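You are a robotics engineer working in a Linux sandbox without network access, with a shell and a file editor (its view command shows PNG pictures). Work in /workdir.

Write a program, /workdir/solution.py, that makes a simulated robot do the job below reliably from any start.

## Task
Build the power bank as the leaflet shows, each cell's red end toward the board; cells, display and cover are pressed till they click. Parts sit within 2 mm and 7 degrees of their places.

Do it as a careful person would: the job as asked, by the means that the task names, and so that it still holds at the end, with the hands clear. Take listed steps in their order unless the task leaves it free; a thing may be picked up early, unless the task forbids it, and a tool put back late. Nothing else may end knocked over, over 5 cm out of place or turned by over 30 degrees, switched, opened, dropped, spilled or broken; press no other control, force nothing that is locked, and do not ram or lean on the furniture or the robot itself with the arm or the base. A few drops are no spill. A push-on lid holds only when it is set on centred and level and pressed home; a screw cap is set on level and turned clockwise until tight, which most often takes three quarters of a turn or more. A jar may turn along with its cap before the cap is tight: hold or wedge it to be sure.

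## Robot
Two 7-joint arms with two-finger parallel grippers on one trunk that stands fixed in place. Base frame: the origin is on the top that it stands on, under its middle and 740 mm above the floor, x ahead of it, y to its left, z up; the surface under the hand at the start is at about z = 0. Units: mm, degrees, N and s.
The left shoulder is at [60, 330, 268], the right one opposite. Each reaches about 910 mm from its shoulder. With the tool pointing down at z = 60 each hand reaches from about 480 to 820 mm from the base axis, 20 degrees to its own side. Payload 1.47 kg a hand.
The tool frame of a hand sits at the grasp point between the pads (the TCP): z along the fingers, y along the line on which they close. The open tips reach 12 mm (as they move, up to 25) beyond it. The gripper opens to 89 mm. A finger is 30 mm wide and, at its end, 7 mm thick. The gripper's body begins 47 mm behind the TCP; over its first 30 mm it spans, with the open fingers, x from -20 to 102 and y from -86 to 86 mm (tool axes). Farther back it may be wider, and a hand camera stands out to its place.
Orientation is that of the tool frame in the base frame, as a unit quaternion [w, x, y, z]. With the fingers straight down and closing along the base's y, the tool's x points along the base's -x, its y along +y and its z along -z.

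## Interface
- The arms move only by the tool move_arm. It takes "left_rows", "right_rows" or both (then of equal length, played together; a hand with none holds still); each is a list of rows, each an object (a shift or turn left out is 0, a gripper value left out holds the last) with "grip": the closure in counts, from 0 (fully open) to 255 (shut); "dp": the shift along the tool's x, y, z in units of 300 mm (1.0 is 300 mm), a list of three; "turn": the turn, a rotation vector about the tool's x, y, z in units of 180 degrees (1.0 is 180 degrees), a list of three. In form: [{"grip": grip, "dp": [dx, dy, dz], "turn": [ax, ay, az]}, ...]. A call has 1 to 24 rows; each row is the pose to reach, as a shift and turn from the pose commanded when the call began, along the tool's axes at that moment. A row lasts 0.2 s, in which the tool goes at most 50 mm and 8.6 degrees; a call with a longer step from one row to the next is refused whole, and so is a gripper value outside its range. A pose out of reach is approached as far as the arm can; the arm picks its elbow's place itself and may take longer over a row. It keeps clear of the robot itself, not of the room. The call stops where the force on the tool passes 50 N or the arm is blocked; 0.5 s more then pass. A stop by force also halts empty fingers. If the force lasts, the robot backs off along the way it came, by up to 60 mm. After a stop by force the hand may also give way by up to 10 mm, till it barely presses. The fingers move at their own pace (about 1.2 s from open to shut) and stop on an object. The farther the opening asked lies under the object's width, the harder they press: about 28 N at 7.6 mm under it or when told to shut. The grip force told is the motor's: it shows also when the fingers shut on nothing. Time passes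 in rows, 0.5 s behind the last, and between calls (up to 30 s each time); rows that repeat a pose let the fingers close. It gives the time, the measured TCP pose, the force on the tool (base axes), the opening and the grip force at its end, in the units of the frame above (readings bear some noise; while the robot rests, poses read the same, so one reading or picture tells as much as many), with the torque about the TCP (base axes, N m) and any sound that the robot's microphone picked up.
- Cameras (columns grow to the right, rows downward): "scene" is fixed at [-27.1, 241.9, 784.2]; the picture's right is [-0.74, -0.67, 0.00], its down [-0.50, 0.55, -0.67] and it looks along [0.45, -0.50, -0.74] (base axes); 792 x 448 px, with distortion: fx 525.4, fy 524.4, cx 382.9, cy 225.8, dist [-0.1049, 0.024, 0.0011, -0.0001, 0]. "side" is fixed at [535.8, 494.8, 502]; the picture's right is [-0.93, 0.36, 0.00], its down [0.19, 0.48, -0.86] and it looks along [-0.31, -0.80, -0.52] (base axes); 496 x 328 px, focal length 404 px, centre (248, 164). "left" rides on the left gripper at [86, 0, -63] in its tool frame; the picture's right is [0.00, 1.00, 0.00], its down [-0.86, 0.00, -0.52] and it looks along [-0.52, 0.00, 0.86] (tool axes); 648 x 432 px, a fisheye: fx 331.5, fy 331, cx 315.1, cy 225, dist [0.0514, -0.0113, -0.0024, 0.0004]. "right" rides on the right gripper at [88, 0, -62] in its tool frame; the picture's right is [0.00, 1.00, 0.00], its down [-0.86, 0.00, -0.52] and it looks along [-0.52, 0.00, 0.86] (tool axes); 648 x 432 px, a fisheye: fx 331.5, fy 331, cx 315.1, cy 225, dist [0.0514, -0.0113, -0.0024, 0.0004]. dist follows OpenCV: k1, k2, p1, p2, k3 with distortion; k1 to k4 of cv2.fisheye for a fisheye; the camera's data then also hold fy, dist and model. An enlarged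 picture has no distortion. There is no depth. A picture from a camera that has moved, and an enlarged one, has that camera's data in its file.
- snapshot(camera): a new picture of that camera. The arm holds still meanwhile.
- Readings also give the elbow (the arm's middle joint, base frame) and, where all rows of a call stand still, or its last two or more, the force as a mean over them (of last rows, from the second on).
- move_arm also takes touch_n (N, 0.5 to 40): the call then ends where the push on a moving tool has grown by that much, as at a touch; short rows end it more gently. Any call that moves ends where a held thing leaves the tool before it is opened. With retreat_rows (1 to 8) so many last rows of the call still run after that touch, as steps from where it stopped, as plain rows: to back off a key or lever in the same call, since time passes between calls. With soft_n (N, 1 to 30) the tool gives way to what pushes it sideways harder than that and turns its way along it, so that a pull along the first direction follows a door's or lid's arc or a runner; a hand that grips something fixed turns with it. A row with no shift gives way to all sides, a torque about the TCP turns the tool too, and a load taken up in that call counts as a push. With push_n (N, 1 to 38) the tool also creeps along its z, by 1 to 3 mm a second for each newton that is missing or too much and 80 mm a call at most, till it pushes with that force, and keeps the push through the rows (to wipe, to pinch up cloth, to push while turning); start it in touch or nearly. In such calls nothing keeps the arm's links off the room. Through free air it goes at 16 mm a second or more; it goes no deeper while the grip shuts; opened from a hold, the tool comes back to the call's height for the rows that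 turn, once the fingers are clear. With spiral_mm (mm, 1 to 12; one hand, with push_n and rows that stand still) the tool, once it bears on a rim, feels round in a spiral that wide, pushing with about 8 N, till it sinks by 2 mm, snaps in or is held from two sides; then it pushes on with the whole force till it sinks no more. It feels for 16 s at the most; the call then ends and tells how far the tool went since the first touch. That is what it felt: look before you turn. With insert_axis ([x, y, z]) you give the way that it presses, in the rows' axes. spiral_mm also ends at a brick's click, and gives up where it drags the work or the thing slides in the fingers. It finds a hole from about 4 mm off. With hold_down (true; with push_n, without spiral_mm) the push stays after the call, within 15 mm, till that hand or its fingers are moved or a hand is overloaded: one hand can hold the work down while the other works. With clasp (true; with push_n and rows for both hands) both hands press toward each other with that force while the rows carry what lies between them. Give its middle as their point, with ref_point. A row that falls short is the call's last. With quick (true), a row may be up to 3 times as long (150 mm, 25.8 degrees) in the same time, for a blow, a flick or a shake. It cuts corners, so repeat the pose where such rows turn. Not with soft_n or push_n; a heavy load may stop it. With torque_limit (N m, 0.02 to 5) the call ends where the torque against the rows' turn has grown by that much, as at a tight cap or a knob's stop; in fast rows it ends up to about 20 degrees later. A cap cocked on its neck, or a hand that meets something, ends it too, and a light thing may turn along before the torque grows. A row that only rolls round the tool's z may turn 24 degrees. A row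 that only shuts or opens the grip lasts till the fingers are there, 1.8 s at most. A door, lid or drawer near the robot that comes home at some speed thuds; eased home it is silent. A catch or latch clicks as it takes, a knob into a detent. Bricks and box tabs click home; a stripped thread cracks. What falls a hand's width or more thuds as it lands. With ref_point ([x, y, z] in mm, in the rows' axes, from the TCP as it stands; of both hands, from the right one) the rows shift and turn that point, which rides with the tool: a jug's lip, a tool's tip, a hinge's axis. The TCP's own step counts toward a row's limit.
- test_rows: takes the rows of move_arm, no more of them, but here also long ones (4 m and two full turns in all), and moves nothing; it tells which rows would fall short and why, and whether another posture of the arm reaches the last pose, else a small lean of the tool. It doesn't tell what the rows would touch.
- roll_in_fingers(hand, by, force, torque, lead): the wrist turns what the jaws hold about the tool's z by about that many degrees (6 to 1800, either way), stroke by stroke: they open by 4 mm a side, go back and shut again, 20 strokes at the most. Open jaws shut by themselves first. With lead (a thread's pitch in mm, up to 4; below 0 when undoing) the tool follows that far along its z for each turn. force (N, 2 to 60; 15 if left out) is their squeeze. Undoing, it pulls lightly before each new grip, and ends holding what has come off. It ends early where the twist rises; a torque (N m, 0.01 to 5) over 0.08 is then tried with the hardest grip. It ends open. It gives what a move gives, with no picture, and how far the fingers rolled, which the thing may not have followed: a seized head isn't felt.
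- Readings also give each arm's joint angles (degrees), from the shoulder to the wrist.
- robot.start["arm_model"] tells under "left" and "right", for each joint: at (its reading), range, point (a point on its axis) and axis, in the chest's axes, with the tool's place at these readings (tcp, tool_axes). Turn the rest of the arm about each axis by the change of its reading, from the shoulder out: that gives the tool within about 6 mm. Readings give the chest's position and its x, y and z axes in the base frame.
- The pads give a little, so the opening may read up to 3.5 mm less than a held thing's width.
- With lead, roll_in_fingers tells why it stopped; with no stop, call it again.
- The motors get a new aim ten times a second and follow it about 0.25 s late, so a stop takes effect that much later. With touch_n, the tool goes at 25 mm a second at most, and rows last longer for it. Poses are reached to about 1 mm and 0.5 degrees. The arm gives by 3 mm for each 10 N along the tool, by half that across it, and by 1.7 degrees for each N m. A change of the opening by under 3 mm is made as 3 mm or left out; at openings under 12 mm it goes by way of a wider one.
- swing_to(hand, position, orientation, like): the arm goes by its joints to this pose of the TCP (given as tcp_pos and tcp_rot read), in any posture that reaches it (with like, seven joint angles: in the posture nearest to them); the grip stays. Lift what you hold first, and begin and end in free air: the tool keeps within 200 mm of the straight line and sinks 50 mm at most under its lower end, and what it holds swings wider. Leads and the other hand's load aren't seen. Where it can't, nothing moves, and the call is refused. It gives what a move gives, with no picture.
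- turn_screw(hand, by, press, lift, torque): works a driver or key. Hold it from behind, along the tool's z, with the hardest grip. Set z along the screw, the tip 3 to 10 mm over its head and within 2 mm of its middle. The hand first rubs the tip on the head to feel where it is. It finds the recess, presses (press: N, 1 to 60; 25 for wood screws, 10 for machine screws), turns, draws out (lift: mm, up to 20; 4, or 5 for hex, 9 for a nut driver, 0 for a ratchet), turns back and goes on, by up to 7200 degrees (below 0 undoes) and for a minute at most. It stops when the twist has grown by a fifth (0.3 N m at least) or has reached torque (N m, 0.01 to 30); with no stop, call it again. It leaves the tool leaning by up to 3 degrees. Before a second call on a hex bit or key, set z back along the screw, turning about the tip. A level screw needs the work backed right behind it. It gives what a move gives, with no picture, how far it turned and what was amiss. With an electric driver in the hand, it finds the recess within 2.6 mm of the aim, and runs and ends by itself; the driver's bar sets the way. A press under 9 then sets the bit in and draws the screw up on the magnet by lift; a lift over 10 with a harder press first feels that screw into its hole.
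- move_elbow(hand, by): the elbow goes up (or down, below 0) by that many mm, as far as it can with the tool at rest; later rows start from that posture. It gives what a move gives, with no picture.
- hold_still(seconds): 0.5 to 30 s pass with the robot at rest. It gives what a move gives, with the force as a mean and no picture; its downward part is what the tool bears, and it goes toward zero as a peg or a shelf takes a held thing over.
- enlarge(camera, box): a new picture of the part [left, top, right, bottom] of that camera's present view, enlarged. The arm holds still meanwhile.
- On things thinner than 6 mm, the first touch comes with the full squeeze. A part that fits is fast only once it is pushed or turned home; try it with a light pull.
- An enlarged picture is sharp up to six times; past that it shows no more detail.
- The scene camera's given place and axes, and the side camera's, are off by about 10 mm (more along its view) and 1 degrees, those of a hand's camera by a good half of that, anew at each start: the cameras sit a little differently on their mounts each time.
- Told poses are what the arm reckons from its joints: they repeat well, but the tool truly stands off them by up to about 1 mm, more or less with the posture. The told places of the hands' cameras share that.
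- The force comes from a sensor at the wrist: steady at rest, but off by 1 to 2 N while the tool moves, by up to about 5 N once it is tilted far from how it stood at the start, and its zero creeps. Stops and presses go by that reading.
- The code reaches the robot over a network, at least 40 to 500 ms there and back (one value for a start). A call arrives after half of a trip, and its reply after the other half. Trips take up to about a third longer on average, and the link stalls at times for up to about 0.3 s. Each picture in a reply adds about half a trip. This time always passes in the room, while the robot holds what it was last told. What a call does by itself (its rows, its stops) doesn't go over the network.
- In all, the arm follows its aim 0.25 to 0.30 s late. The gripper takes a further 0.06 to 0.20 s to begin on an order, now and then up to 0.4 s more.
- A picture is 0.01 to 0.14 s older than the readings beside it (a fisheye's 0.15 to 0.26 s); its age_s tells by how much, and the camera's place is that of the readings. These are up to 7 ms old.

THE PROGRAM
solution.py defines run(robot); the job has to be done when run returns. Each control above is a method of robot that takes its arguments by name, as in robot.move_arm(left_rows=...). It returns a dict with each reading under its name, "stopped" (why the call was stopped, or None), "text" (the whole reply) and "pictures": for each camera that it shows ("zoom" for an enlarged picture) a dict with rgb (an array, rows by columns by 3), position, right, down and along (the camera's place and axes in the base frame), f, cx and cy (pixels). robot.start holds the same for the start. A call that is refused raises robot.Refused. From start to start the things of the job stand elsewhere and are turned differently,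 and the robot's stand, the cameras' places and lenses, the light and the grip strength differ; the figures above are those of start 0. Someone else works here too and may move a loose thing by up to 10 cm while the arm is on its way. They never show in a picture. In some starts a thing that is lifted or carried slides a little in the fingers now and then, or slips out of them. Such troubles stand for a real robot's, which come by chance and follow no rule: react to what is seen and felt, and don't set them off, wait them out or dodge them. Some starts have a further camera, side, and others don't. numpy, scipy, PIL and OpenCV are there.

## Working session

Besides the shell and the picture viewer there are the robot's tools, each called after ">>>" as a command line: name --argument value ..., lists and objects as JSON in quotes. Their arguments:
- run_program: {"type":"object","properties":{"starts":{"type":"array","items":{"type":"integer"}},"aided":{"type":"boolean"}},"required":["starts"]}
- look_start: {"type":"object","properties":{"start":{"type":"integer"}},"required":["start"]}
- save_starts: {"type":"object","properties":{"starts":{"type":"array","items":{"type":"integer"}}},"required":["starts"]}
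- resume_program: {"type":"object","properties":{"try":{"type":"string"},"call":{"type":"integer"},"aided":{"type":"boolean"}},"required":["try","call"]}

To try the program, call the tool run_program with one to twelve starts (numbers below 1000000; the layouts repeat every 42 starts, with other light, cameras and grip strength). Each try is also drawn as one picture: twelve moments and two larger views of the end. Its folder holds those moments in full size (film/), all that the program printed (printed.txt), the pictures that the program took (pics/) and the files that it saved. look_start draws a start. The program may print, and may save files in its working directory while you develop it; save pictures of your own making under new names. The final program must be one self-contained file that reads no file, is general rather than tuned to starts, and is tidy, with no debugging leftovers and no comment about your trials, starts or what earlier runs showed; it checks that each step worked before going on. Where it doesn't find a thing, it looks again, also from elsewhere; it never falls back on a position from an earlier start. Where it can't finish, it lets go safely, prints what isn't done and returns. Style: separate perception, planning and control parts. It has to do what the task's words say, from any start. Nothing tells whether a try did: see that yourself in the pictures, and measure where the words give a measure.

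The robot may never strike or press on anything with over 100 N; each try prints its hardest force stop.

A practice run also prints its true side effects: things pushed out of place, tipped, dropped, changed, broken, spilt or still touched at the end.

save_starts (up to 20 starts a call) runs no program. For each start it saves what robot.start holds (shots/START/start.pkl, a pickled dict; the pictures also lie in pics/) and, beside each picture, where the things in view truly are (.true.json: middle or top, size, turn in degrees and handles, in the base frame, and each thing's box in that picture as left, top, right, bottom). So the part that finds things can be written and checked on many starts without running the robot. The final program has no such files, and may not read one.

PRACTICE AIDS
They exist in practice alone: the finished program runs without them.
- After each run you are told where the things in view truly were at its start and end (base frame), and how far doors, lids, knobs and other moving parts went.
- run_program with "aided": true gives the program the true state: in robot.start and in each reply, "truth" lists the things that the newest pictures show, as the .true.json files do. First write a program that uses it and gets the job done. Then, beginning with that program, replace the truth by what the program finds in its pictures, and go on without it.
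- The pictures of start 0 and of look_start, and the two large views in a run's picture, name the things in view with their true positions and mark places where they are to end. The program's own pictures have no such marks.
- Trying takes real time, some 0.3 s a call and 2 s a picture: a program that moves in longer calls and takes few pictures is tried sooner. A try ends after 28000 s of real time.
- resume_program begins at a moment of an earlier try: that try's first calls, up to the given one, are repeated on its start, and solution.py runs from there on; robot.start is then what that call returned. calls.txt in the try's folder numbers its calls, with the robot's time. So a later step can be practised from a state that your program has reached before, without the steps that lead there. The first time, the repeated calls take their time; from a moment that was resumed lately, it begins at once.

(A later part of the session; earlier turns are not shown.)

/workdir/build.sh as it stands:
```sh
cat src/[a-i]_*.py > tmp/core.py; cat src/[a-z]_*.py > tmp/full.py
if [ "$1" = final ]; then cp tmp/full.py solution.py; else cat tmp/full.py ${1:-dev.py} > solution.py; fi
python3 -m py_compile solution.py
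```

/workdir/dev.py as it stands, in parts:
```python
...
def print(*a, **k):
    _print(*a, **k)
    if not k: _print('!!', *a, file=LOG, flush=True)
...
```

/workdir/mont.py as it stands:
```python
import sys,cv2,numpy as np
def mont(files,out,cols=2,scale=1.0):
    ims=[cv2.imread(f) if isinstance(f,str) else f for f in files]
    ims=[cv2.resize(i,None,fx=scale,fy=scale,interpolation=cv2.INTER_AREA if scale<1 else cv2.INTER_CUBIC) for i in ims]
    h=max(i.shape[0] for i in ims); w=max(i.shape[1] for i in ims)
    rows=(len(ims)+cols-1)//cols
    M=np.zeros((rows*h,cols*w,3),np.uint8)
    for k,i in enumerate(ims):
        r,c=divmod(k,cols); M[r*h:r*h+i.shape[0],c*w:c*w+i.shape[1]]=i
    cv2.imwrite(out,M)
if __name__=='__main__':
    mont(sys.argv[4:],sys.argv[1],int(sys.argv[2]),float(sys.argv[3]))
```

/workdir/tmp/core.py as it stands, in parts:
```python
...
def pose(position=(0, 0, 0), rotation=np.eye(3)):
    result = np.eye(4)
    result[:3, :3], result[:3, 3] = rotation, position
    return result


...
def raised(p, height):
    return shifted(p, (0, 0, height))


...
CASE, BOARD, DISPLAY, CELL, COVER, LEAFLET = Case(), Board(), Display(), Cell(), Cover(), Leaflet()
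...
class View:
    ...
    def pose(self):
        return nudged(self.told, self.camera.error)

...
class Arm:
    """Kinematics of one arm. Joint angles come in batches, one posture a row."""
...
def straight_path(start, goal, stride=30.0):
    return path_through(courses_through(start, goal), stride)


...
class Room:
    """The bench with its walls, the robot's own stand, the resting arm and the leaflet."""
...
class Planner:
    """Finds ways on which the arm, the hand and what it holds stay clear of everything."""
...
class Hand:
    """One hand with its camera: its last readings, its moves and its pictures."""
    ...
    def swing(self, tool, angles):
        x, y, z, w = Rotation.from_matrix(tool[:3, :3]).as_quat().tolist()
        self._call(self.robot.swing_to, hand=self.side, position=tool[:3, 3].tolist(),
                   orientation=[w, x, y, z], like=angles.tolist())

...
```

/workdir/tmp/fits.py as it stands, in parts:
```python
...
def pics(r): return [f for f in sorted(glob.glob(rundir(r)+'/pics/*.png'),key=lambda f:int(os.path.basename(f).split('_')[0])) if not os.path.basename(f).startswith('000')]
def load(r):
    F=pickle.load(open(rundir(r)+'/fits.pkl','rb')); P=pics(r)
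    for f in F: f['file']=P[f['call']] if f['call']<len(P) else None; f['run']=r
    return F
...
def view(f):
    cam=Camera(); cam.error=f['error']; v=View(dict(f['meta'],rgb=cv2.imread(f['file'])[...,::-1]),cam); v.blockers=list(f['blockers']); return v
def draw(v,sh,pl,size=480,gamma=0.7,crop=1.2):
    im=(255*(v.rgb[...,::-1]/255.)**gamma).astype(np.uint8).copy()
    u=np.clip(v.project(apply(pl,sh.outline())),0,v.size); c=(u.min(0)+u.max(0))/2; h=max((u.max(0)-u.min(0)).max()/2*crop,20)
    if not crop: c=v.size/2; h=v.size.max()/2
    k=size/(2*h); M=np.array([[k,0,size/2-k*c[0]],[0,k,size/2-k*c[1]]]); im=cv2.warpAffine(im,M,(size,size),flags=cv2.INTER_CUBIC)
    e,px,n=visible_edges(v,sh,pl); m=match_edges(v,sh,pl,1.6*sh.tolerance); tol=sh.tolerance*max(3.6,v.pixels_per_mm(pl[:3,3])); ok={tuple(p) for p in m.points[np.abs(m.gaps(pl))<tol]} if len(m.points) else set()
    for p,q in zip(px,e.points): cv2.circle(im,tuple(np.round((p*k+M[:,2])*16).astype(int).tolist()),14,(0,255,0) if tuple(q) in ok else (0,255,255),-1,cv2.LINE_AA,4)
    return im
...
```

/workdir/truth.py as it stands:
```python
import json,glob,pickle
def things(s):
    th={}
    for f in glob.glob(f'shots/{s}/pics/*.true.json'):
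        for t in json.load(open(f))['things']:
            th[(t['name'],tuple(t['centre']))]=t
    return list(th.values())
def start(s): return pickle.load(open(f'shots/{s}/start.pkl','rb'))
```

```bash
cd /workdir && sed -n 398,470p runs/027_start9/log.txt | grep -v hold_still | cut -c1-200; sed -n 160,185p runs/027_start16/log.txt | grep -v hold_still | cut -c1-200; cat tmp/plantest.py | head -40
```

```text
> plan cell(71.4 -199.2 10.5 | -0.0 2.3 -48.4)
< plan 4.8s cost 26 open 29.4 swing False (72.2 -195.4 32.9 | -171.0 27.4 136.1)
  #249 move_arm 1 {} grip 171 [ 250.6 -185.6   88.8] w 28.8 F [-0.1  0.1 -0.3]    
  #250 move_arm 10 {}  [ 330.6 -150.3   90.1] w 28.8 F [-0.5  0.3 -0.3]   [ 27  -8  19 151 -27  47 -31] 
  #251 move_arm 10 {}  [  86.8 -169.3   82.1] w 28.8 F [-0.1  0.3 -0.1]   [ 64 -28  34 166   3  64 -41] 
  #252 move_arm 1 {}  [  59.9 -171.6   81.4] w 28.8 F [-0.4  0.4 -0.4]    
  fit p70 refit cell span 3 q 0.95 n 207 (70.2 -200.6 9.4 | 0.0 -0.0 -46.1) d [ 0.2 -1.9 -1.1  0.  -0.   2.3]
  fit p70 refit cell span 3 q 0.98 n 207 (70.4 -201.0 9.2 | 0.1 -0.3 -46.0) d [ 0.7 -2.  -1.3  0.1 -2.6  2.4]
> plan cell(70.2 -200.6 9.4 | 0.0 -0.0 -46.1)
< plan 2.9s cost 34 open 29.4 swing False (75.9 -201.8 33.2 | -170.8 29.7 138.5)
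  #255 move_arm 4 {}  [  70.1 -191.7   52.1] w 28.8 F [-0.2  0.1 -0.1]    
  #256 move_arm 9 {'touch_n': 4.0}  [  75.7 -202.1   33.2] w 28.8 F [-0.1  0.1 -0.1]   [ 66 -21  39 173   3  53 -39] 
  #257 move_arm 1 {} grip 228 [  75.7 -202.    33.2] w 18.4 F [-0.3  0.  -0.3]    
  #258 move_arm 2 {}  [  75.7 -202.3   55.3] w 18.4 F [-0.2  0.  -0.7]    
> lay_down
  fit p71 refit_held cell span 0 q 0.82 n 207 (70.3 -200.7 31.3 | -8.0 -0.6 -45.8) d [ 0.1  0.5 -0.1  0.  -0.6 -0. ]
  fit p71 refit_held cell span 2 q 0.82 n 207 (70.3 -200.7 31.3 | -8.0 -0.6 -45.8) d [ 0.1  0.5 -0.1  0.  -0.6 -0. ]
!! cell: there is no clear way
  #261 move_arm 2 {}  [  75.6 -202.2   61.9] w 18.4 F [-0.2  0.3 -0.8]  stopped in row 2 (right hand): the arm was blocked (upper ar  
!! cell: stopped in row 2 (right hand): the arm was blocked (upper arm on something outside); the commanded pose is now the measured one
  #262 move_arm 2 {}  [  75.5 -204.    63.2] w 18.4 F [-0.3  0.3 -0.8]  stopped in row 2 (right hand): the arm was blocked (upper ar  
!! cell: stopped in row 2 (right hand): the arm was blocked (upper arm on something outside); the commanded pose is now the measured one
  #263 move_arm 2 {}  [  74.8 -206.8   63.6] w 18.4 F [-0.4  0.2 -0.5]  stopped in row 2 (right hand): the arm was blocked (upper ar  
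!! cell: stopped in row 2 (right hand): the arm was blocked (upper arm on something outside); the commanded pose is now the measured one
  #264 move_arm 2 {}  [  74.7 -208.8   64.8] w 18.4 F [-0.2  0.4 -0.5]  stopped in row 2 (right hand): the arm was blocked (upper ar  
!! cell: stopped in row 2 (right hand): the arm was blocked (upper arm on something outside); the commanded pose is now the measured one
  #265 move_arm 2 {}  [  74.1 -211.    65.3] w 18.4 F [-0.4  0.2 -0.7]  stopped in row 2 (right hand): the arm was blocked (upper ar  
!! cell: stopped in row 2 (right hand): the arm was blocked (upper arm on something outside); the commanded pose is now the measured one
> review
< review 0.5s 
> place cell
  #266 move_arm 10 {}  [  75.4 -212.5   66.3] w 18.4 F [-0.3  0.2 -0.7]  stopped in row 3 (right hand): the arm was blocked (upper ar [ 70 -30  35 172   7  65 -44] 
!! cell: stopped in row 3 (right hand): the arm was blocked (upper arm on something outside); the commanded pose is now the measured one
> review
< review 0.5s 
> place cell
  #267 move_arm 10 {}  [  77.6 -212.5   66.9] w 18.4 F [-0.4  0.3 -0.5]  stopped in row 3 (right hand): the arm was blocked (upper ar [ 69 -30  34 172   6  65 -44] 
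!! cell: stopped in row 3 (right hand): the arm was blocked (upper arm on something outside); the commanded pose is now the measured one
> review
< review 0.5s 
> place cell
  #268 move_arm 10 {}  [  81.6 -210.4   68.2] w 18.4 F [-0.6  0.4 -0.9]  stopped in row 3 (right hand): the arm was blocked (upper ar [ 68 -31  34 172   6  65 -44] 
!! cell: stopped in row 3 (right hand): the arm was blocked (upper arm on something outside); the commanded pose is now the measured one
> review
  #269 move_arm 10 {}  [ 258.9 -167.7   94.2] w 18.4 F [-0.3  0.4 -0.6]   [ 24 -17  36 158 -20  56   8] 
  #270 move_arm 10 {}  [ 314.8 -152.1  104.5] w 18.4 F [-0.6  0.2 -0.5]   [ 10  -3  26 141  -1  63   8] 
  #271 move_arm 10 {}  [ 159.7 -187.8  103.2] w 18.4 F [-0.1  0.5 -0.9]   [ 18 -38  36 165  23  71  72] 
  #272 move_arm 3 {}  [ 113.9 -197.7  103.5] w 18.4 F [-0.4  0.4 -0.5]    
< review 0.5s 
> place cell
  #273 move_arm 10 {}  [ 187.9 -193.4   89.9] w 18.4 F [-0.4  0.3 -0.2]   [ 21 -26  33 162   9  64  34] 
  #274 move_arm 10 {}  [ 260.2 -192.    75.4] w 18.4 F [-0.3  0.3 -0.5]   [ 21  -7  26 152 -12  61 -24] 
  #275 move_arm 2 {}  [ 276.2 -191.    72.7] w 18.4 F [-0.1  0.5 -0.8]    
  fit p72 refit_held cell span 0 q 0.74 n 207 (272.5 -185.7 48.8 | -8.1 -0.3 -90.4) d [-0.2 -0.9 -0.3  0.  -0.2  0.1]
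  fit p72 refit_held cell span 2 q 0.74 n 207 (272.5 -185.7 48.8 | -8.1 -0.3 -90.4) d [-0.2 -0.9 -0.3  0.  -0.2  0.1]
  fit p72 refit_held cell span 10 q 0.74 n 207 (272.5 -185.7 48.8 | -8.1 -0.3 -90.4) d [-0.2 -0.9 -0.3  0.  -0.2  0.1]
  fit p73 refit case span 3 q 0.90 n 522 (262.5 -136.2 2.5 | 0.1 0.1 -90.4) d [ 0.1  0.1 -0.6 -0.   0.2  0.1]
  fit p73 refit case span 3 q 0.90 n 525 (262.4 -136.1 2.4 | -0.8 0.3 -90.4) d [-0.   0.  -0.7 -0.9  0.4  0.1]
  #279 move_arm 2 {}  [ 276.2 -191.5   57.1] w 18.4 F [-1.   0.6 -0.6]    
  fit p74 refit_held cell span 0 q 0.68 n 207 (272.7 -186.9 33.3 | -7.8 0.4 -90.4) d [ 0.7 -0.1 -0.1  0.  -0.1 -0. ]
  fit p74 refit_held cell span 2 q 0.68 n 207 (272.7 -186.9 33.3 | -7.8 0.4 -90.4) d [ 0.7 -0.1 -0.1  0.  -0.1 -0. ]
  fit p74 refit_held cell span 10 q 0.68 n 207 (272.7 -186.9 33.3 | -7.8 0.4 -90.4) d [ 0.7 -0.2 -0.1 -0.  -0.1 -0. ]
  fit p75 refit case span 3 q 0.76 n 488 (262.5 -136.3 2.5 | 0.1 0.1 -90.4) d [ 0.1 -0.  -0.   0.   0.   0. ]
  fit p75 refit case span 3 q 0.76 n 489 (262.5 -136.3 2.5 | 0.5 0.2 -90.4) d [ 0.1  0.   0.   0.4  0.  -0. ]
  #283 move_arm 2 {}  [ 277.4 -190.8   53.2] w 18.4 F [-0.4  0.6 -0.2]    
  #284 move_arm 3 {'touch_n': 4.0}  [ 276.5 -192.1   49.4] w 18.4 F [-0.5  0.3 -0.4]    
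  #285 move_arm 1 {} grip 189 [ 276.5 -192.1   49.4] w 23.2 F [-0.4  0.4 -0.3]    
  #286 move_arm 4 {}  [ 282.2 -169.8   88.4] w 23.2 F [-0.5  0.3 -0.2]    
  #98 move_arm 5 {}  [159.3  83.2  56.9] w 35.7 F [-0.2  0.2  0.4]    
  fit p37 refit_held board span 0 q 0.86 n 236 (160.5 79.9 29.7 | -0.1 -1.0 -74.8) d [-0.9 -0.  -1.   0.1  0.4  0.1]
  fit p37 refit_held board span 2 q 0.86 n 236 (160.5 79.9 29.7 | -0.1 -1.0 -74.8) d [-0.9 -0.  -1.   0.1  0.4  0.1]
  fit p38 refit case span 3 q 0.97 n 519 (179.0 10.2 2.7 | -0.1 -1.6 -74.8) d [-0.3  0.2  0.4 -0.  -0.1  0. ]
  #102 move_arm 2 {}  [159.5  82.3  43.9] w 35.7 F [-0.4 -0.4  0.1]    
  fit p39 refit_held board span 0 q 0.95 n 236 (160.3 78.8 16.7 | 0.2 -1.9 -74.6) d [ 0.2 -0.2  0.1  0.3 -0.1  0.2]
  fit p40 refit case span 3 q 0.96 n 494 (178.8 10.2 2.8 | -0.1 -1.6 -74.8) d [-0.1 -0.2  0.   0.  -0.1 -0. ]
  #106 move_arm 2 {}  [159.2  83.7  39.4] w 35.7 F [-0.3 -0.1 -0.2]    
  #107 move_arm 3 {'touch_n': 4.0}  [160.1  83.1  35.1] w 35.7 F [-0.5 -0.4  0.4]    
  #108 move_arm 1 {} grip 139 [160.   83.1  34.8] w 39.9 F [-0.3  0.1  0.2]    
  #109 move_arm 4 {}  [159.8  84.8  80.3] w 39.9 F [-0.3 -0.2  0.4]    
  fit p41 refit board span 3 q 0.99 n 178 (161.3 77.6 9.8 | 0.0 0.0 -75.2) d [ 2.1  0.7  2.1  0.   0.  -0.4]
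  fit p42 refit case span 3 q 0.97 n 576 (179.2 10.0 2.9 | -0.1 -1.7 -75.0) d [ 0.3  0.3  0.1 -0.  -0.  -0.2]
rests_on board [ 1.9  0.1  1.9  0.1  1.7 -0.2] False
!! board: the board lies askew
> review
  #113 move_arm 1 {} grip 0 [159.8  84.8  79.9] w 88.5 F [ 0.  -0.3  0.4]    
  #114 move_arm 2 {}  [166.3  66.3 109. ] w 88.5 F [-0.2 -0.3  0.5]    
  fit p43 refit case span 3 q 0.98 n 560 (179.2 9.8 2.7 | -0.1 -1.6 -75.0) d [ 0.2 -0.1 -0.3  0.   0.   0. ]
  fit p44 refit board span 3 q 1.00 n 145 (161.0 78.3 8.3 | 0.0 -0.0 -75.5) d [-0.8 -0.1 -1.5  0.  -0.  -0.3]
< review 0.4s 
rests_on board [ 0.9  0.1  0.7  0.1  1.6 -0.5] True
import sys,time; sys.path.insert(0,'.'); sys.path.insert(0,'tmp')
from full import *
from truth import things as tth, start
np.set_printoptions(precision=1,suppress=True,linewidth=200)
def tp(t):
    c=np.array(t['centre']); 
    if 'cell' not in t['name']: c[2]=t['foot_top_z'][0]
    else: c[2]=max(c[2],9.2)
    return pose(c,rot('z',t['yaw']))
SH={'purple cell':CELL,'power bank case':CASE,'power bank cover':COVER,'charger board':BOARD,'charge display':DISPLAY,'power bank leaflet':LEAFLET}
def setup(s):
    d=start(s); arm=Arm(d,'right'); room=Room(arm.shoulder,Arm(d,'left').shoulder); T={}
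    for t in tth(s):
        if t['name'] in SH:
            p=tp(t)
            if t['name'] in('power bank case','power bank cover'): p[2,3]=t['centre'][2]-6.8
            T.setdefault(SH[t['name']].name,[]).append(Thing(SH[t['name']],p))
    room.leaflet=T['leaflet'][0]
    return d,Planner(arm,room),T
def worst(P,q,load,things=()):
    m=P.margins(np.atleast_2d(q),load,things); nh=len(load.spheres()); nw=int((P.owners>0).sum()); no=nh+int((P.owners>=4).sum())
    i,j=np.unravel_index(m.argmin(),m.shape)
    n='hand%s'%load.spheres()[j] if j<nh else 'wall link%d'%P.owners[P.owners>0][j-nh] if j<nh+nw else 'own%d'%(j-nh-nw) if j<nh+nw+no else 'joint%d'%(j-nh-nw-no+1)
    return '%.1f@%d %s'%(m.min(),i,n)
```

```bash
cd /workdir && cat > tmp/dev_t.py <<'E'

def run(robot):
    np.set_printoptions(precision=1, suppress=True, linewidth=200)
    hand = Hand(robot, 'right')
    arm = Arm(START, 'right') if 'arm_model' not in robot.start else Arm(robot.start, 'right')
    P = Planner(arm, Room(arm.shoulder, np.array([60, 330, 268.])))
    for up in (50, 25):
        for k in (0, 2, 0, 1, 0, 3, 2, 0):
            hand.run(straight_path(hand.pose, raised(P.hub, up)))
            a = hand.angles.copy()
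            hand.swing(P.hub, P.hub_postures[k])
            print(up, a[[0, 2]], '->', hand.angles[[0, 2]], 'want', P.hub_postures[k][[0, 2]], hand.pose[:3, 3], hand.stopped)
E
sh build.sh tmp/dev_t.py; head -12 runs/027_start16/calls.txt | cut -c1-150; sed -n 208,212p runs/027_start16/calls.txt | cut -c1-150
```

```text
1 0.2 s snapshot
2 0.9 s snapshot
3 6.5 s move_arm
4 9.5 s move_arm
5 12.4 s move_arm
6 15.3 s move_arm
7 16.9 s move_arm
8 18.3 s hold_still
9 18.8 s snapshot
10 19.9 s enlarge
11 24.3 s move_arm
12 26.7 s move_arm
208 341.4 s move_arm
209 343.3 s move_arm
210 346.4 s move_arm
211 347.9 s swing_to
212 349.4 s move_arm
```

```bash
cd /workdir && sed -i "s#arm = Arm(START.*#import pickle; arm = Arm(robot.start if 'arm_model' in robot.start else pickle.load(open('/workdir/shots/6/start.pkl','rb')), 'right')#" tmp/dev_t.py && sh build.sh tmp/dev_t.py && echo built
```

```text
built
```

>>> resume_program --try "027_start6" --call 19

```text
start 6: the program ran to its end; ended at 74 s after 33 calls; force stops 0; side effects: none; picture: runs/028_start6/film.png
truly, at the start (base frame, mm): power bank case middle [268.0, -147.0, 8.0], turned 1.0 degrees; charger board middle [296.0, 87.0, 14.0], turned -98.0 degrees; purple cell middle [234.0, -251.0, 9.0], turned -149.0 degrees; purple cell middle [382.0, -443.0, 9.0], turned 32.0 degrees; purple cell middle [552.0, -369.0, 9.0], turned -24.0 degrees; purple cell middle [238.0, -54.0, 9.0], turned -177.0 degrees; charge display middle [369.0, 77.0, 14.0], turned -98.0 degrees; power bank cover middle [408.0, -132.0, 10.0], turned -81.0 degrees; power bank leaflet middle [631.0, -62.0, 133.0], turned -86.0 degrees; cell mat middle [399.0, -323.0, 4.0], turned -90.0 degrees; black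 work mat middle [413.0, -152.0, 2.0], turned -90.0 degrees; small parts mat middle [330.0, 82.0, 5.0], turned -98.0 degrees; scrap tray middle [399.0, 213.0, 11.0], turned -90.0 degrees; orange phone leaflet middle [633.0, 398.0, 133.0], turned -90.0 degrees
truly, at the end (base frame, mm): power bank case middle [268.0, -147.0, 8.0], turned 1.0 degrees; charger board middle [296.0, 87.0, 14.0], turned -98.0 degrees; purple cell middle [234.0, -251.0, 9.0], turned -149.0 degrees; purple cell middle [382.0, -443.0, 9.0], turned 32.0 degrees; purple cell middle [552.0, -369.0, 9.0], turned -24.0 degrees; purple cell middle [238.0, -54.0, 9.0], turned -177.0 degrees; charge display middle [369.0, 77.0, 14.0], turned -98.0 degrees; power bank cover middle [408.0, -132.0, 10.0], turned -81.0 degrees; black work mat middle [413.0, -152.0, 2.0], turned -90.0 degrees; small parts mat middle [330.0, 82.0, 5.0], turned -98.0 degrees; scrap tray middle [399.0, 213.0, 11.0], turned -90.0 degrees; power bank leaflet middle [631.0, -62.0, 133.0], turned -86.0 degrees; cell mat middle [399.0, -323.0, 4.0], turned -90.0 degrees; phone cover middle [369.0, 398.0, 29.0], turned -90.0 degrees; blue battery middle [429.0, 590.0, 14.0], turned -90.0 degrees; green parts mat middle [389.0, 590.0, 5.0], turned -90.0 degrees
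50 [19.5 25.9] -> [18.9 26.6] want [30.5 15. ] [335.1 -49.9  99.9] None
50 [19.5 25.7] -> [-6.4 52. ] want [-4.6 50.3] [335.  -50.5  99.6] None
50 [-3.6 48.4] -> [31.1 14.5] want [30.5 15. ] [334.8 -49.7 100.2] None
50 [31.  14.3] -> [ 62.4 -17. ] want [ 65.5 -20.1] [335.  -50.3  99.8] None
50 [ 61.6 -15.8] -> [32.1 13.5] want [30.5 15. ] [334.7 -50.  100.4] None
50 [32.2 13.1] -> [ 96.7 -51.4] want [100.8 -55.4] [334.8 -50.1  99.3] None
50 [ 93.6 -47.3] -> [-5.4 51.1] want [-4.6 50.3] [334.5 -49.9  99.8] None
50 [-3.  47.5] -> [30.8 14.7] want [30.5 15. ] [334.9 -49.8  99.2] None
25 [30.8 14.8] -> [30.5 15. ] want [30.5 15. ] [335.  -50.4  99.7] None
25 [30.6 15. ] -> [-5.  50.8] want [-4.6 50.3] [335.  -49.9  99.2] None
25 [-3.5 48.8] -> [29.2 16.4] want [30.5 15. ] [334.7 -50.   99.8] None
25 [29.1 16.5] -> [ 62.2 -16.8] want [ 65.5 -20.1] [334.7 -50.1  99.8] None
25 [ 61.8 -16.1] -> [36.9  8.6] want [30.5 15. ] [334.7 -49.4  99.6] None
25 [36.8  8.7] -> [ 95.9 -50.7] want [100.8 -55.4] [334.9 -50.3  99.5] None
25 [ 94.3 -48.6] -> [-4.9 50.7] want [-4.6 50.3] [335.1 -49.7  99.9] None
25 [-3.6 48.9] -> [28.  17.6] want [30.5 15. ] [334.4 -50.1  99.9] None
```

```bash
cd /workdir && sh build.sh && awk '/slipped/&&!f{f=NR} {a[NR]=$0} END{for(i=f-16;i<f+50;i++)print i": "a[i]}' runs/027_start14/log.txt | grep -v hold_still | cut -c1-170; grep -c fit runs/027_start14/log.txt
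```

```text
148: < plan 0.2s cost 6 open 35.0 swing False (474.7 71.3 41.3 | -180.0 10.0 -102.9)
149:   #95 move_arm 1 {} grip 155 [ 194.5 -154.6   81.2] w 35.2 F [-0.1  0.2 -0.3]    
150:   #96 move_arm 10 {}  [426.5  26.2  93.6] w 35.2 F [-0.4  0.1  0. ]   [ 30  16  13 123   1  36 146] 
151:   #97 move_arm 2 {}  [472.3  62.4  95.9] w 35.2 F [-0.2  0.4  0. ]    
153:   fit p35 refit display span 3 q 1.00 n 212 (473.9 74.1 10.3 | 0.0 0.0 -103.0) d [-1.7 -1.4 -0.9  0.   0.  -0. ]
154: > plan display(473.9 74.1 10.3 | 0.0 0.0 -103.0)
155: < plan 0.1s cost 6 open 35.0 swing False (473.7 73.3 40.4 | -180.0 10.0 -103.0)
156:   #100 move_arm 4 {}  [473.2  70.   62.5] w 35.2 F [-0.2 -0.2  0. ]    
157:   #101 move_arm 9 {'touch_n': 4.0}  [473.4  72.7  40.2] w 35.2 F [-0.5 -0.2 -0.2]   [ 32  31  12 111   0  30 145] 
158:   #102 move_arm 1 {} grip 212 [473.6  72.4  40.3] w 24.1 F [-0.5 -0.1  0.1]    
159:   #103 move_arm 2 {}  [473.2  72.7  62.2] w 24.1 F [-0.6  0.1 -0.4]    
160: < fetch 0.5s 
161: > place display
162:   #104 move_arm 10 {}  [363.  -16.7  63.2] w 24.1 F [-0.2  0.4 -0.3]   [ 21  10  24 137  -5  33  84] 
163:   #105 move_arm 10 {}  [280.3 -82.7  63.9] w 14.8 F [ 0.   0.5 -0.1]  stopped in row 8 (right hand): the held thing left the tool; [ 21  -6  29 154   3  36  30] 
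164: !! display: the display slipped out of the fingers
165:   #106 move_arm 3 {}  [280.8 -80.5  99.3] w 14.8 F [-0.2  0.1  0. ]    
166: > review
167:   #107 move_arm 1 {} grip 0 [280.8 -80.3  99.2] w 88.8 F [-0.2  0.   0. ]    
168:   #108 move_arm 1 {}  [294.7 -80.9 108.7] w 88.8 F [-0.4  0.2 -0.2]    
169: > sweep
171:   snapshot p36 (294.5 -80.8 108.8 | -179.8 0.1 12.9)
172:   fit p37 scan display span 8 q 0.25 n 208 (231.3 -65.2 0.1 | 0.0 0.0 59.6) d [-6.3  5.5 -6.9  0.   0.   3.7]
173:   fit p37 scan display span 8 q 0.27 n 206 (228.5 -65.0 -2.9 | 4.0 -0.9 58.7) d [-7.7  8.  -9.9  4.  -0.8  2.8]
174:   fit p37 scan display span 12 q 0.25 n 208 (231.3 -65.2 0.1 | 0.0 0.0 59.6) d [-6.3  5.5 -6.9  0.   0.   3.7]
175:   fit p37 scan display span 12 q 0.27 n 206 (228.5 -65.0 -2.9 | 4.0 -0.9 58.7) d [-7.7  8.  -9.9  4.  -0.8  2.8]
176:   fit p38 scan display span 8 q 0.20 n 196 (239.8 -69.4 4.9 | 0.0 -0.0 10.5) d [ 2.8 -2.2 -2.1  0.  -0.  15.7]
177:   fit p38 scan display span 8 q 0.24 n 195 (239.7 -69.4 4.8 | 0.8 -0.7 9.8) d [ 2.8 -2.2 -2.2  0.9 -0.6 15. ]
178:   fit p38 scan display span 12 q 0.20 n 196 (239.8 -69.4 4.9 | 0.0 -0.0 10.5) d [ 2.8 -2.2 -2.1  0.  -0.  15.7]
179:   fit p38 scan display span 12 q 0.24 n 195 (239.7 -69.4 4.8 | 0.8 -0.7 9.8) d [ 2.8 -2.2 -2.2  0.9 -0.6 15. ]
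180:   fit p39 scan display span 8 q 0.31 n 191 (219.6 -310.9 4.3 | -0.0 0.0 148.9) d [  2.4   8.   -2.7  -0.    0.  -29.4]
181:   fit p39 scan display span 8 q 0.30 n 198 (219.8 -310.8 4.3 | -0.3 0.4 148.9) d [  2.2   7.9  -2.7  -0.2   0.5 -29.4]
182:   fit p39 scan display span 12 q 0.31 n 191 (219.6 -310.9 4.3 | -0.0 0.0 148.9) d [  2.4   8.   -2.7  -0.    0.  -29.4]
183:   fit p39 scan display span 12 q 0.30 n 198 (219.8 -310.8 4.3 | -0.3 0.4 148.9) d [  2.2   7.9  -2.7  -0.2   0.5 -29.4]
184:   fit p41 scan display span 8 q 0.29 n 212 (225.7 -126.0 10.4 | 0.0 -0.0 -112.4) d [-2.2  0.6  3.4  0.  -0.   6.5]
185:   fit p41 scan display span 8 q 0.32 n 206 (219.9 -128.8 4.5 | -0.6 -3.0 -112.8) d [ 3.1 -3.2 -2.5 -0.5 -3.1  6.1]
186:   fit p41 scan display span 12 q 0.29 n 212 (225.7 -126.0 10.4 | 0.0 -0.0 -112.4) d [-2.2  0.6  3.4  0.  -0.   6.5]
187:   fit p41 scan display span 12 q 0.32 n 206 (219.9 -128.8 4.5 | -0.6 -3.0 -112.8) d [ 3.1 -3.2 -2.5 -0.5 -3.1  6.1]
188:   fit p42 scan display span 8 q 0.25 n 138 (240.7 -74.1 2.6 | 0.0 0.0 -107.2) d [ 8.1  2.8 -4.4  0.   0.  11.6]
189:   fit p42 scan display span 8 q 0.37 n 212 (251.0 -73.3 14.0 | 4.9 -0.1 -108.6) d [ 2.4 11.5  7.   4.9  0.4 10.3]
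190:   fit p42 scan display span 12 q 0.25 n 138 (240.7 -74.1 2.6 | 0.0 0.0 -107.2) d [ 8.1  2.8 -4.4  0.   0.  11.6]
191:   fit p42 scan display span 12 q 0.37 n 212 (251.0 -73.3 14.0 | 4.9 -0.1 -108.6) d [ 2.4 11.5  7.   4.9  0.4 10.3]
192:   fit p43 scan display span 8 q 0.34 n 212 (216.2 -123.6 8.4 | -0.0 0.0 67.5) d [  1.7  -1.1   1.4  -0.    0.  -14.6]
193:   fit p43 scan display span 8 q 0.33 n 212 (215.9 -123.8 8.3 | -1.8 1.0 68.9) d [  1.5  -0.8   1.3  -1.6   1.2 -13.3]
194:   fit p43 scan display span 12 q 0.34 n 212 (216.2 -123.6 8.4 | -0.0 0.0 67.5) d [  1.7  -1.1   1.4  -0.    0.  -14.6]
195:   fit p43 scan display span 12 q 0.33 n 212 (215.9 -123.8 8.3 | -1.8 1.0 68.9) d [  1.5  -0.8   1.3  -1.6   1.2 -13.3]
196: < sweep 1.7s leaflet 0.63 (635.4 -176.5 0.0 | 0.0 0.0 -92.7)
197:   fit p44 refit case span 3 q 0.98 n 546 (222.1 -90.4 -0.5 | -0.1 -0.3 67.7) d [-0.3 -0.7 -0.1  0.1 -0.1 -0. ]
198: < review 2.1s 
199:   #119 move_arm 7 {}  [299.9 -89.  300.5] w 88.8 F [-0.3  0.3 -0.2]    
200: > sweep
202:   snapshot p45 (300.0 -89.3 300.2 | 179.8 -0.2 45.0)
203:   fit p46 scan display span 8 q 0.15 n 212 (398.7 -293.9 13.7 | 0.0 0.0 77.9) d [  3.9  -1.8   6.7   0.    0.  -13. ]
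204:   fit p46 scan display span 8 q 0.16 n 212 (398.6 -293.9 13.8 | 0.8 0.2 77.4) d [  4.   -1.7   6.8   0.8   0.2 -13.5]
205:   fit p46 scan display span 12 q 0.15 n 212 (398.7 -293.9 13.7 | 0.0 0.0 77.9) d [  3.9  -1.8   6.7   0.    0.  -13. ]
206:   fit p46 scan display span 12 q 0.16 n 212 (398.6 -293.9 13.8 | 0.8 0.2 77.4) d [  4.   -1.7   6.8   0.8   0.2 -13.5]
207:   fit p47 scan display span 8 q 0.09 n 201 (394.3 -297.2 10.4 | 0.0 -0.0 -112.5) d [ -0.9  -1.1   3.4   0.   -0.  -11.2]
208:   fit p47 scan display span 8 q 0.13 n 204 (394.1 -297.1 10.2 | 2.0 -0.7 -109.4) d [-0.9 -1.3  3.2  1.9 -0.8 -8.1]
209:   fit p47 scan display span 12 q 0.09 n 201 (394.3 -297.2 10.4 | 0.0 -0.0 -112.5) d [ -0.9  -1.1   3.4   0.   -0.  -11.2]
210:   fit p47 scan display span 12 q 0.13 n 204 (394.1 -297.1 10.2 | 2.0 -0.7 -109.4) d [-0.9 -1.3  3.2  1.9 -0.8 -8.1]
211:   fit p48 scan display span 8 q 0.13 n 212 (213.4 -310.8 7.6 | 0.0 -0.0 -134.0) d [ 1.   0.5  0.6  0.  -0.  19.8]
212:   fit p48 scan display span 8 q 0.13 n 212 (213.4 -310.6 8.1 | 0.8 -0.8 -133.3) d [ 0.8  0.4  1.1  1.  -0.7 20.5]
213:   fit p48 scan display span 12 q 0.13 n 212 (213.4 -310.8 7.6 | 0.0 -0.0 -134.0) d [ 1.   0.5  0.6  0.  -0.  19.8]
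722
```

```bash
cd /workdir && cat > tmp/t21.py <<'E'
from fits import *
F=load('027_start14'); P=pics('027_start14')
ims=[]
f=[f for f in F if f['call']==35][0]; ims.append(draw(view(f),DISPLAY,f['pose'],crop=2.2))
for k in (36,40,45): 
    im=cv2.imread(P[k]); print(P[k],im.shape); ims.append(cv2.resize(im,(720,480)) if im.shape[0]!=im.shape[1] else cv2.resize(im,(480,480)))
out=np.zeros((960,1440,3),np.uint8)
for i,im in enumerate(ims): y,x=480*(i//2),720*(i%2); out[y:y+480,x:x+im.shape[1]]=im
cv2.imwrite('tmp/a.png',out)
E
OMP_NUM_THREADS=1 python3 tmp/t21.py
```

```text
runs/027_start14/pics/133_right.png (432, 648, 3)
runs/027_start14/pics/137_zoom.png (648, 648, 3)
runs/027_start14/pics/145_right.png (432, 648, 3)
```

View /workdir/tmp/a.png

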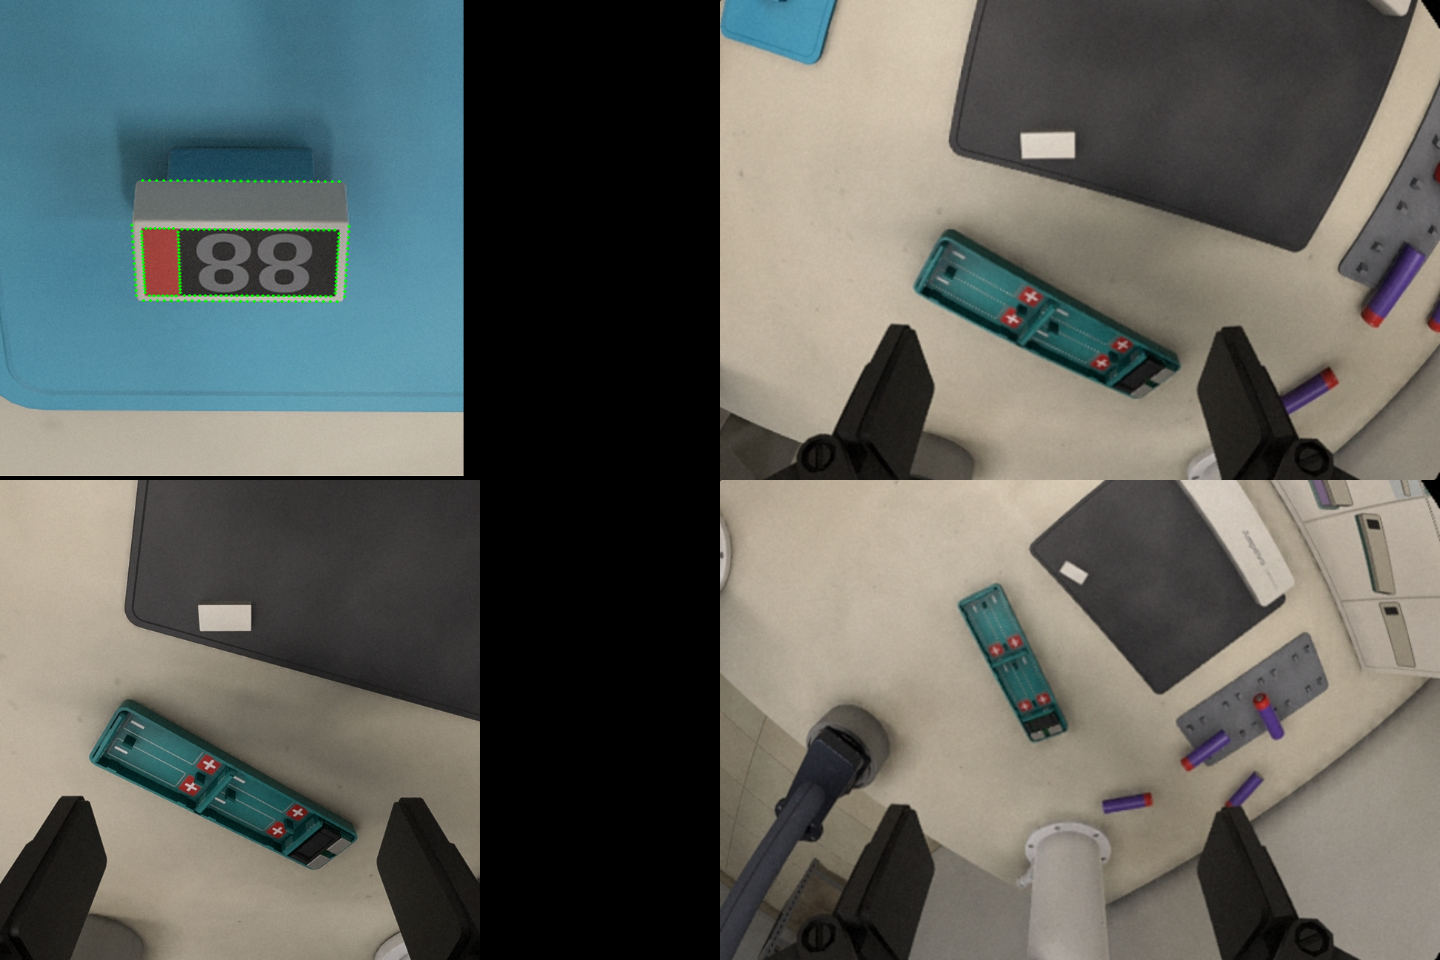

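```bash
cd /workdir && for d in runs/0[12][0-9]_start*; do if [ -f $d/printed.txt ]; then s=$(grep -c "slipped" $d/printed.txt); n=$(grep -c "^> place" $d/log.txt 2>/dev/null); echo "$(basename $d) places=$n $(grep -o "the [a-z]* slipped" $d/printed.txt | awk '{printf $2" "}')"; fi; done; grep -h -B3 "left the tool" runs/0[12]*/log.txt | grep -v "^--" | cut -c1-140 | tail -60
```

```text
010_start23 places= 
011_start23 places= 
012_start23 places= 
013_start23 places= 
014_start23 places= 
015_start23 places= 
016_start23 places= 
017_start23 places= 
018_start0 places= 
018_start16 places= 
018_start17 places= 
018_start26 places= 
018_start5 places= 
018_start9 places= 
019_start23 places=0 
020_start23 places=0 
021_start23 places=8 
022_start0 places=2 board 
022_start1 places=10 
022_start2 places=10 
022_start3 places=6 board 
023_start0 places=9 cell cell 
023_start1 places=13 
023_start2 places=8 
023_start3 places=8 cell cell 
024_start1 places=7 
024_start4 places=7 
024_start5 places=6 
024_start6 places=8 
024_start7 places=7 
024_start8 places=7 
025_start5 places= 
026_start7 places= 
027_start13 places=8 cell 
027_start14 places=2 display 
027_start16 places=7 
027_start5 places=7 
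027_start6 places=11 
027_start9 places=10 
028_start6 places= 
  fit p34 refit_held board span 2 q 0.89 n 122 (161.4 -154.6 48.2 | 0.1 -0.6 58.0) d [-3.8 -0.7  4.8  0.4 -0.6  0.1]
  fit p35 refit case span 3 q 0.92 n 356 (200.5 -90.3 0.2 | -0.1 -0.1 57.5) d [ 0.   0.2 -0.2 -0.  -0.  -0.1]
> lay_down
  #117 move_arm 24 {}  [ 169.  -149.8   71.7] w 26.7 F [ 0.3 -0.5 -0.3]  stopped in row 3 (right hand): the held thing left the tool; [ 12 -
!! board: stopped in row 3 (right hand): the held thing left the tool; the commanded pose is now the measured one
  fit p25 refit case span 3 q 0.89 n 322 (361.7 -137.9 3.4 | -0.1 -0.2 -89.9) d [-0.1  0.3  0.2  0.1 -0.1  0. ]
> lay_down
  #70 move_arm 6 {}  [201.3 -48.   62.8] w 35.6 F [0.1 0.4 0. ]    
  #71 move_arm 20 {'touch_n': 4.0}  [201.2 -47.9  37.4] w 27.3 F [ 0.5  0.3 -0.3]  stopped in row 14 (right hand): the held thing left the t
  #83 move_arm 3 {}  [200.1 -47.6  62.1] w 36.1 F [ 0.2  0.5 -0.2]    
< fetch 0.4s 
> place board
  #84 move_arm 7 {}  [362.9 -62.2  76. ] w 27.3 F [ 0.5 -0.1 -0.6]  stopped in row 7 (right hand): the held thing left the tool;  
!! board: stopped in row 7 (right hand): the held thing left the tool; the commanded pose is now the measured one
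  #323 move_arm 2 {}  [ 538.7 -435.7   52.7] w 18.4 F [ 0.5 -0.8 -0.9]    
< fetch 1.1s 
> place cell
  #324 move_arm 24 {}  [ 418.1 -396.7   64.9] w 9.7 F [ 0.6 -1.2 -0.9]  stopped in row 9 (right hand): the held thing left the tool; [ 89  1
> lay_down
  #375 hold_still 0 {}  [ 367.5 -444.4   53.3] w 18.1 F [ 0.2 -0.5 -0.8]    
  fit p93 refit_held cell span 2 q 0.71 n 207 (362.4 -453.7 31.7 | 15.1 -0.1 -157.6) d [-0.6  0.8 -0.4 -0.  -0.2  0. ]
  #377 move_arm 8 {}  [ 350.3 -291.8   66.2] w 10.0 F [ 0.5 -0.5 -0.5]  stopped in row 7 (right hand): the held thing left the tool;  
  #224 move_arm 2 {}  [ 259.8 -107.7   51.4] w 18.0 F [-0.4  0.  -0.6]    
< fetch 0.5s 
> place cell
  #225 move_arm 15 {}  [ 373.5 -186.9   71.4] w 9.9 F [-0.2  0.   0. ]  stopped in row 15 (right hand): the held thing left the tool [ 22  -
  #242 hold_still 0 {}  [ 374.2 -161.9   68.7] w 18.5 F [ 0.2  0.3 -0.2]    
  fit p73 refit_held cell span 2 q 0.76 n 207 (372.0 -182.3 41.7 | -8.1 10.2 -87.1) d [ 0.9 -0.4 -1.   0.  -0.1 -1. ]
  #244 move_arm 7 {}  [278.5 -64.8  63.9] w 18.5 F [-0.4  0.2 -0.5]    
  #245 move_arm 17 {'touch_n': 4.0}  [279.  -64.7  52.6] w 8.4 F [-0.5  0.3  0.3]  stopped in row 6 (right hand): the held thing left the to
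  #156 move_arm 2 {}  [ 238.3 -116.7   51.6] w 17.9 F [-0.4 -0.2 -0.3]    
< fetch 0.6s 
> place cell
  #157 move_arm 10 {}  [ 266.6 -114.7   63.9] w 10.1 F [-0.3 -0.2  0.1]  stopped in row 8 (right hand): the held thing left the tool; [ 35 -
< fetch 0.5s 
> place display
  #104 move_arm 10 {}  [363.  -16.7  63.2] w 24.1 F [-0.2  0.4 -0.3]   [ 21  10  24 137  -5  33  84] 
  #105 move_arm 10 {}  [280.3 -82.7  63.9] w 14.8 F [ 0.   0.5 -0.1]  stopped in row 8 (right hand): the held thing left the tool; [ 21  -6 
```

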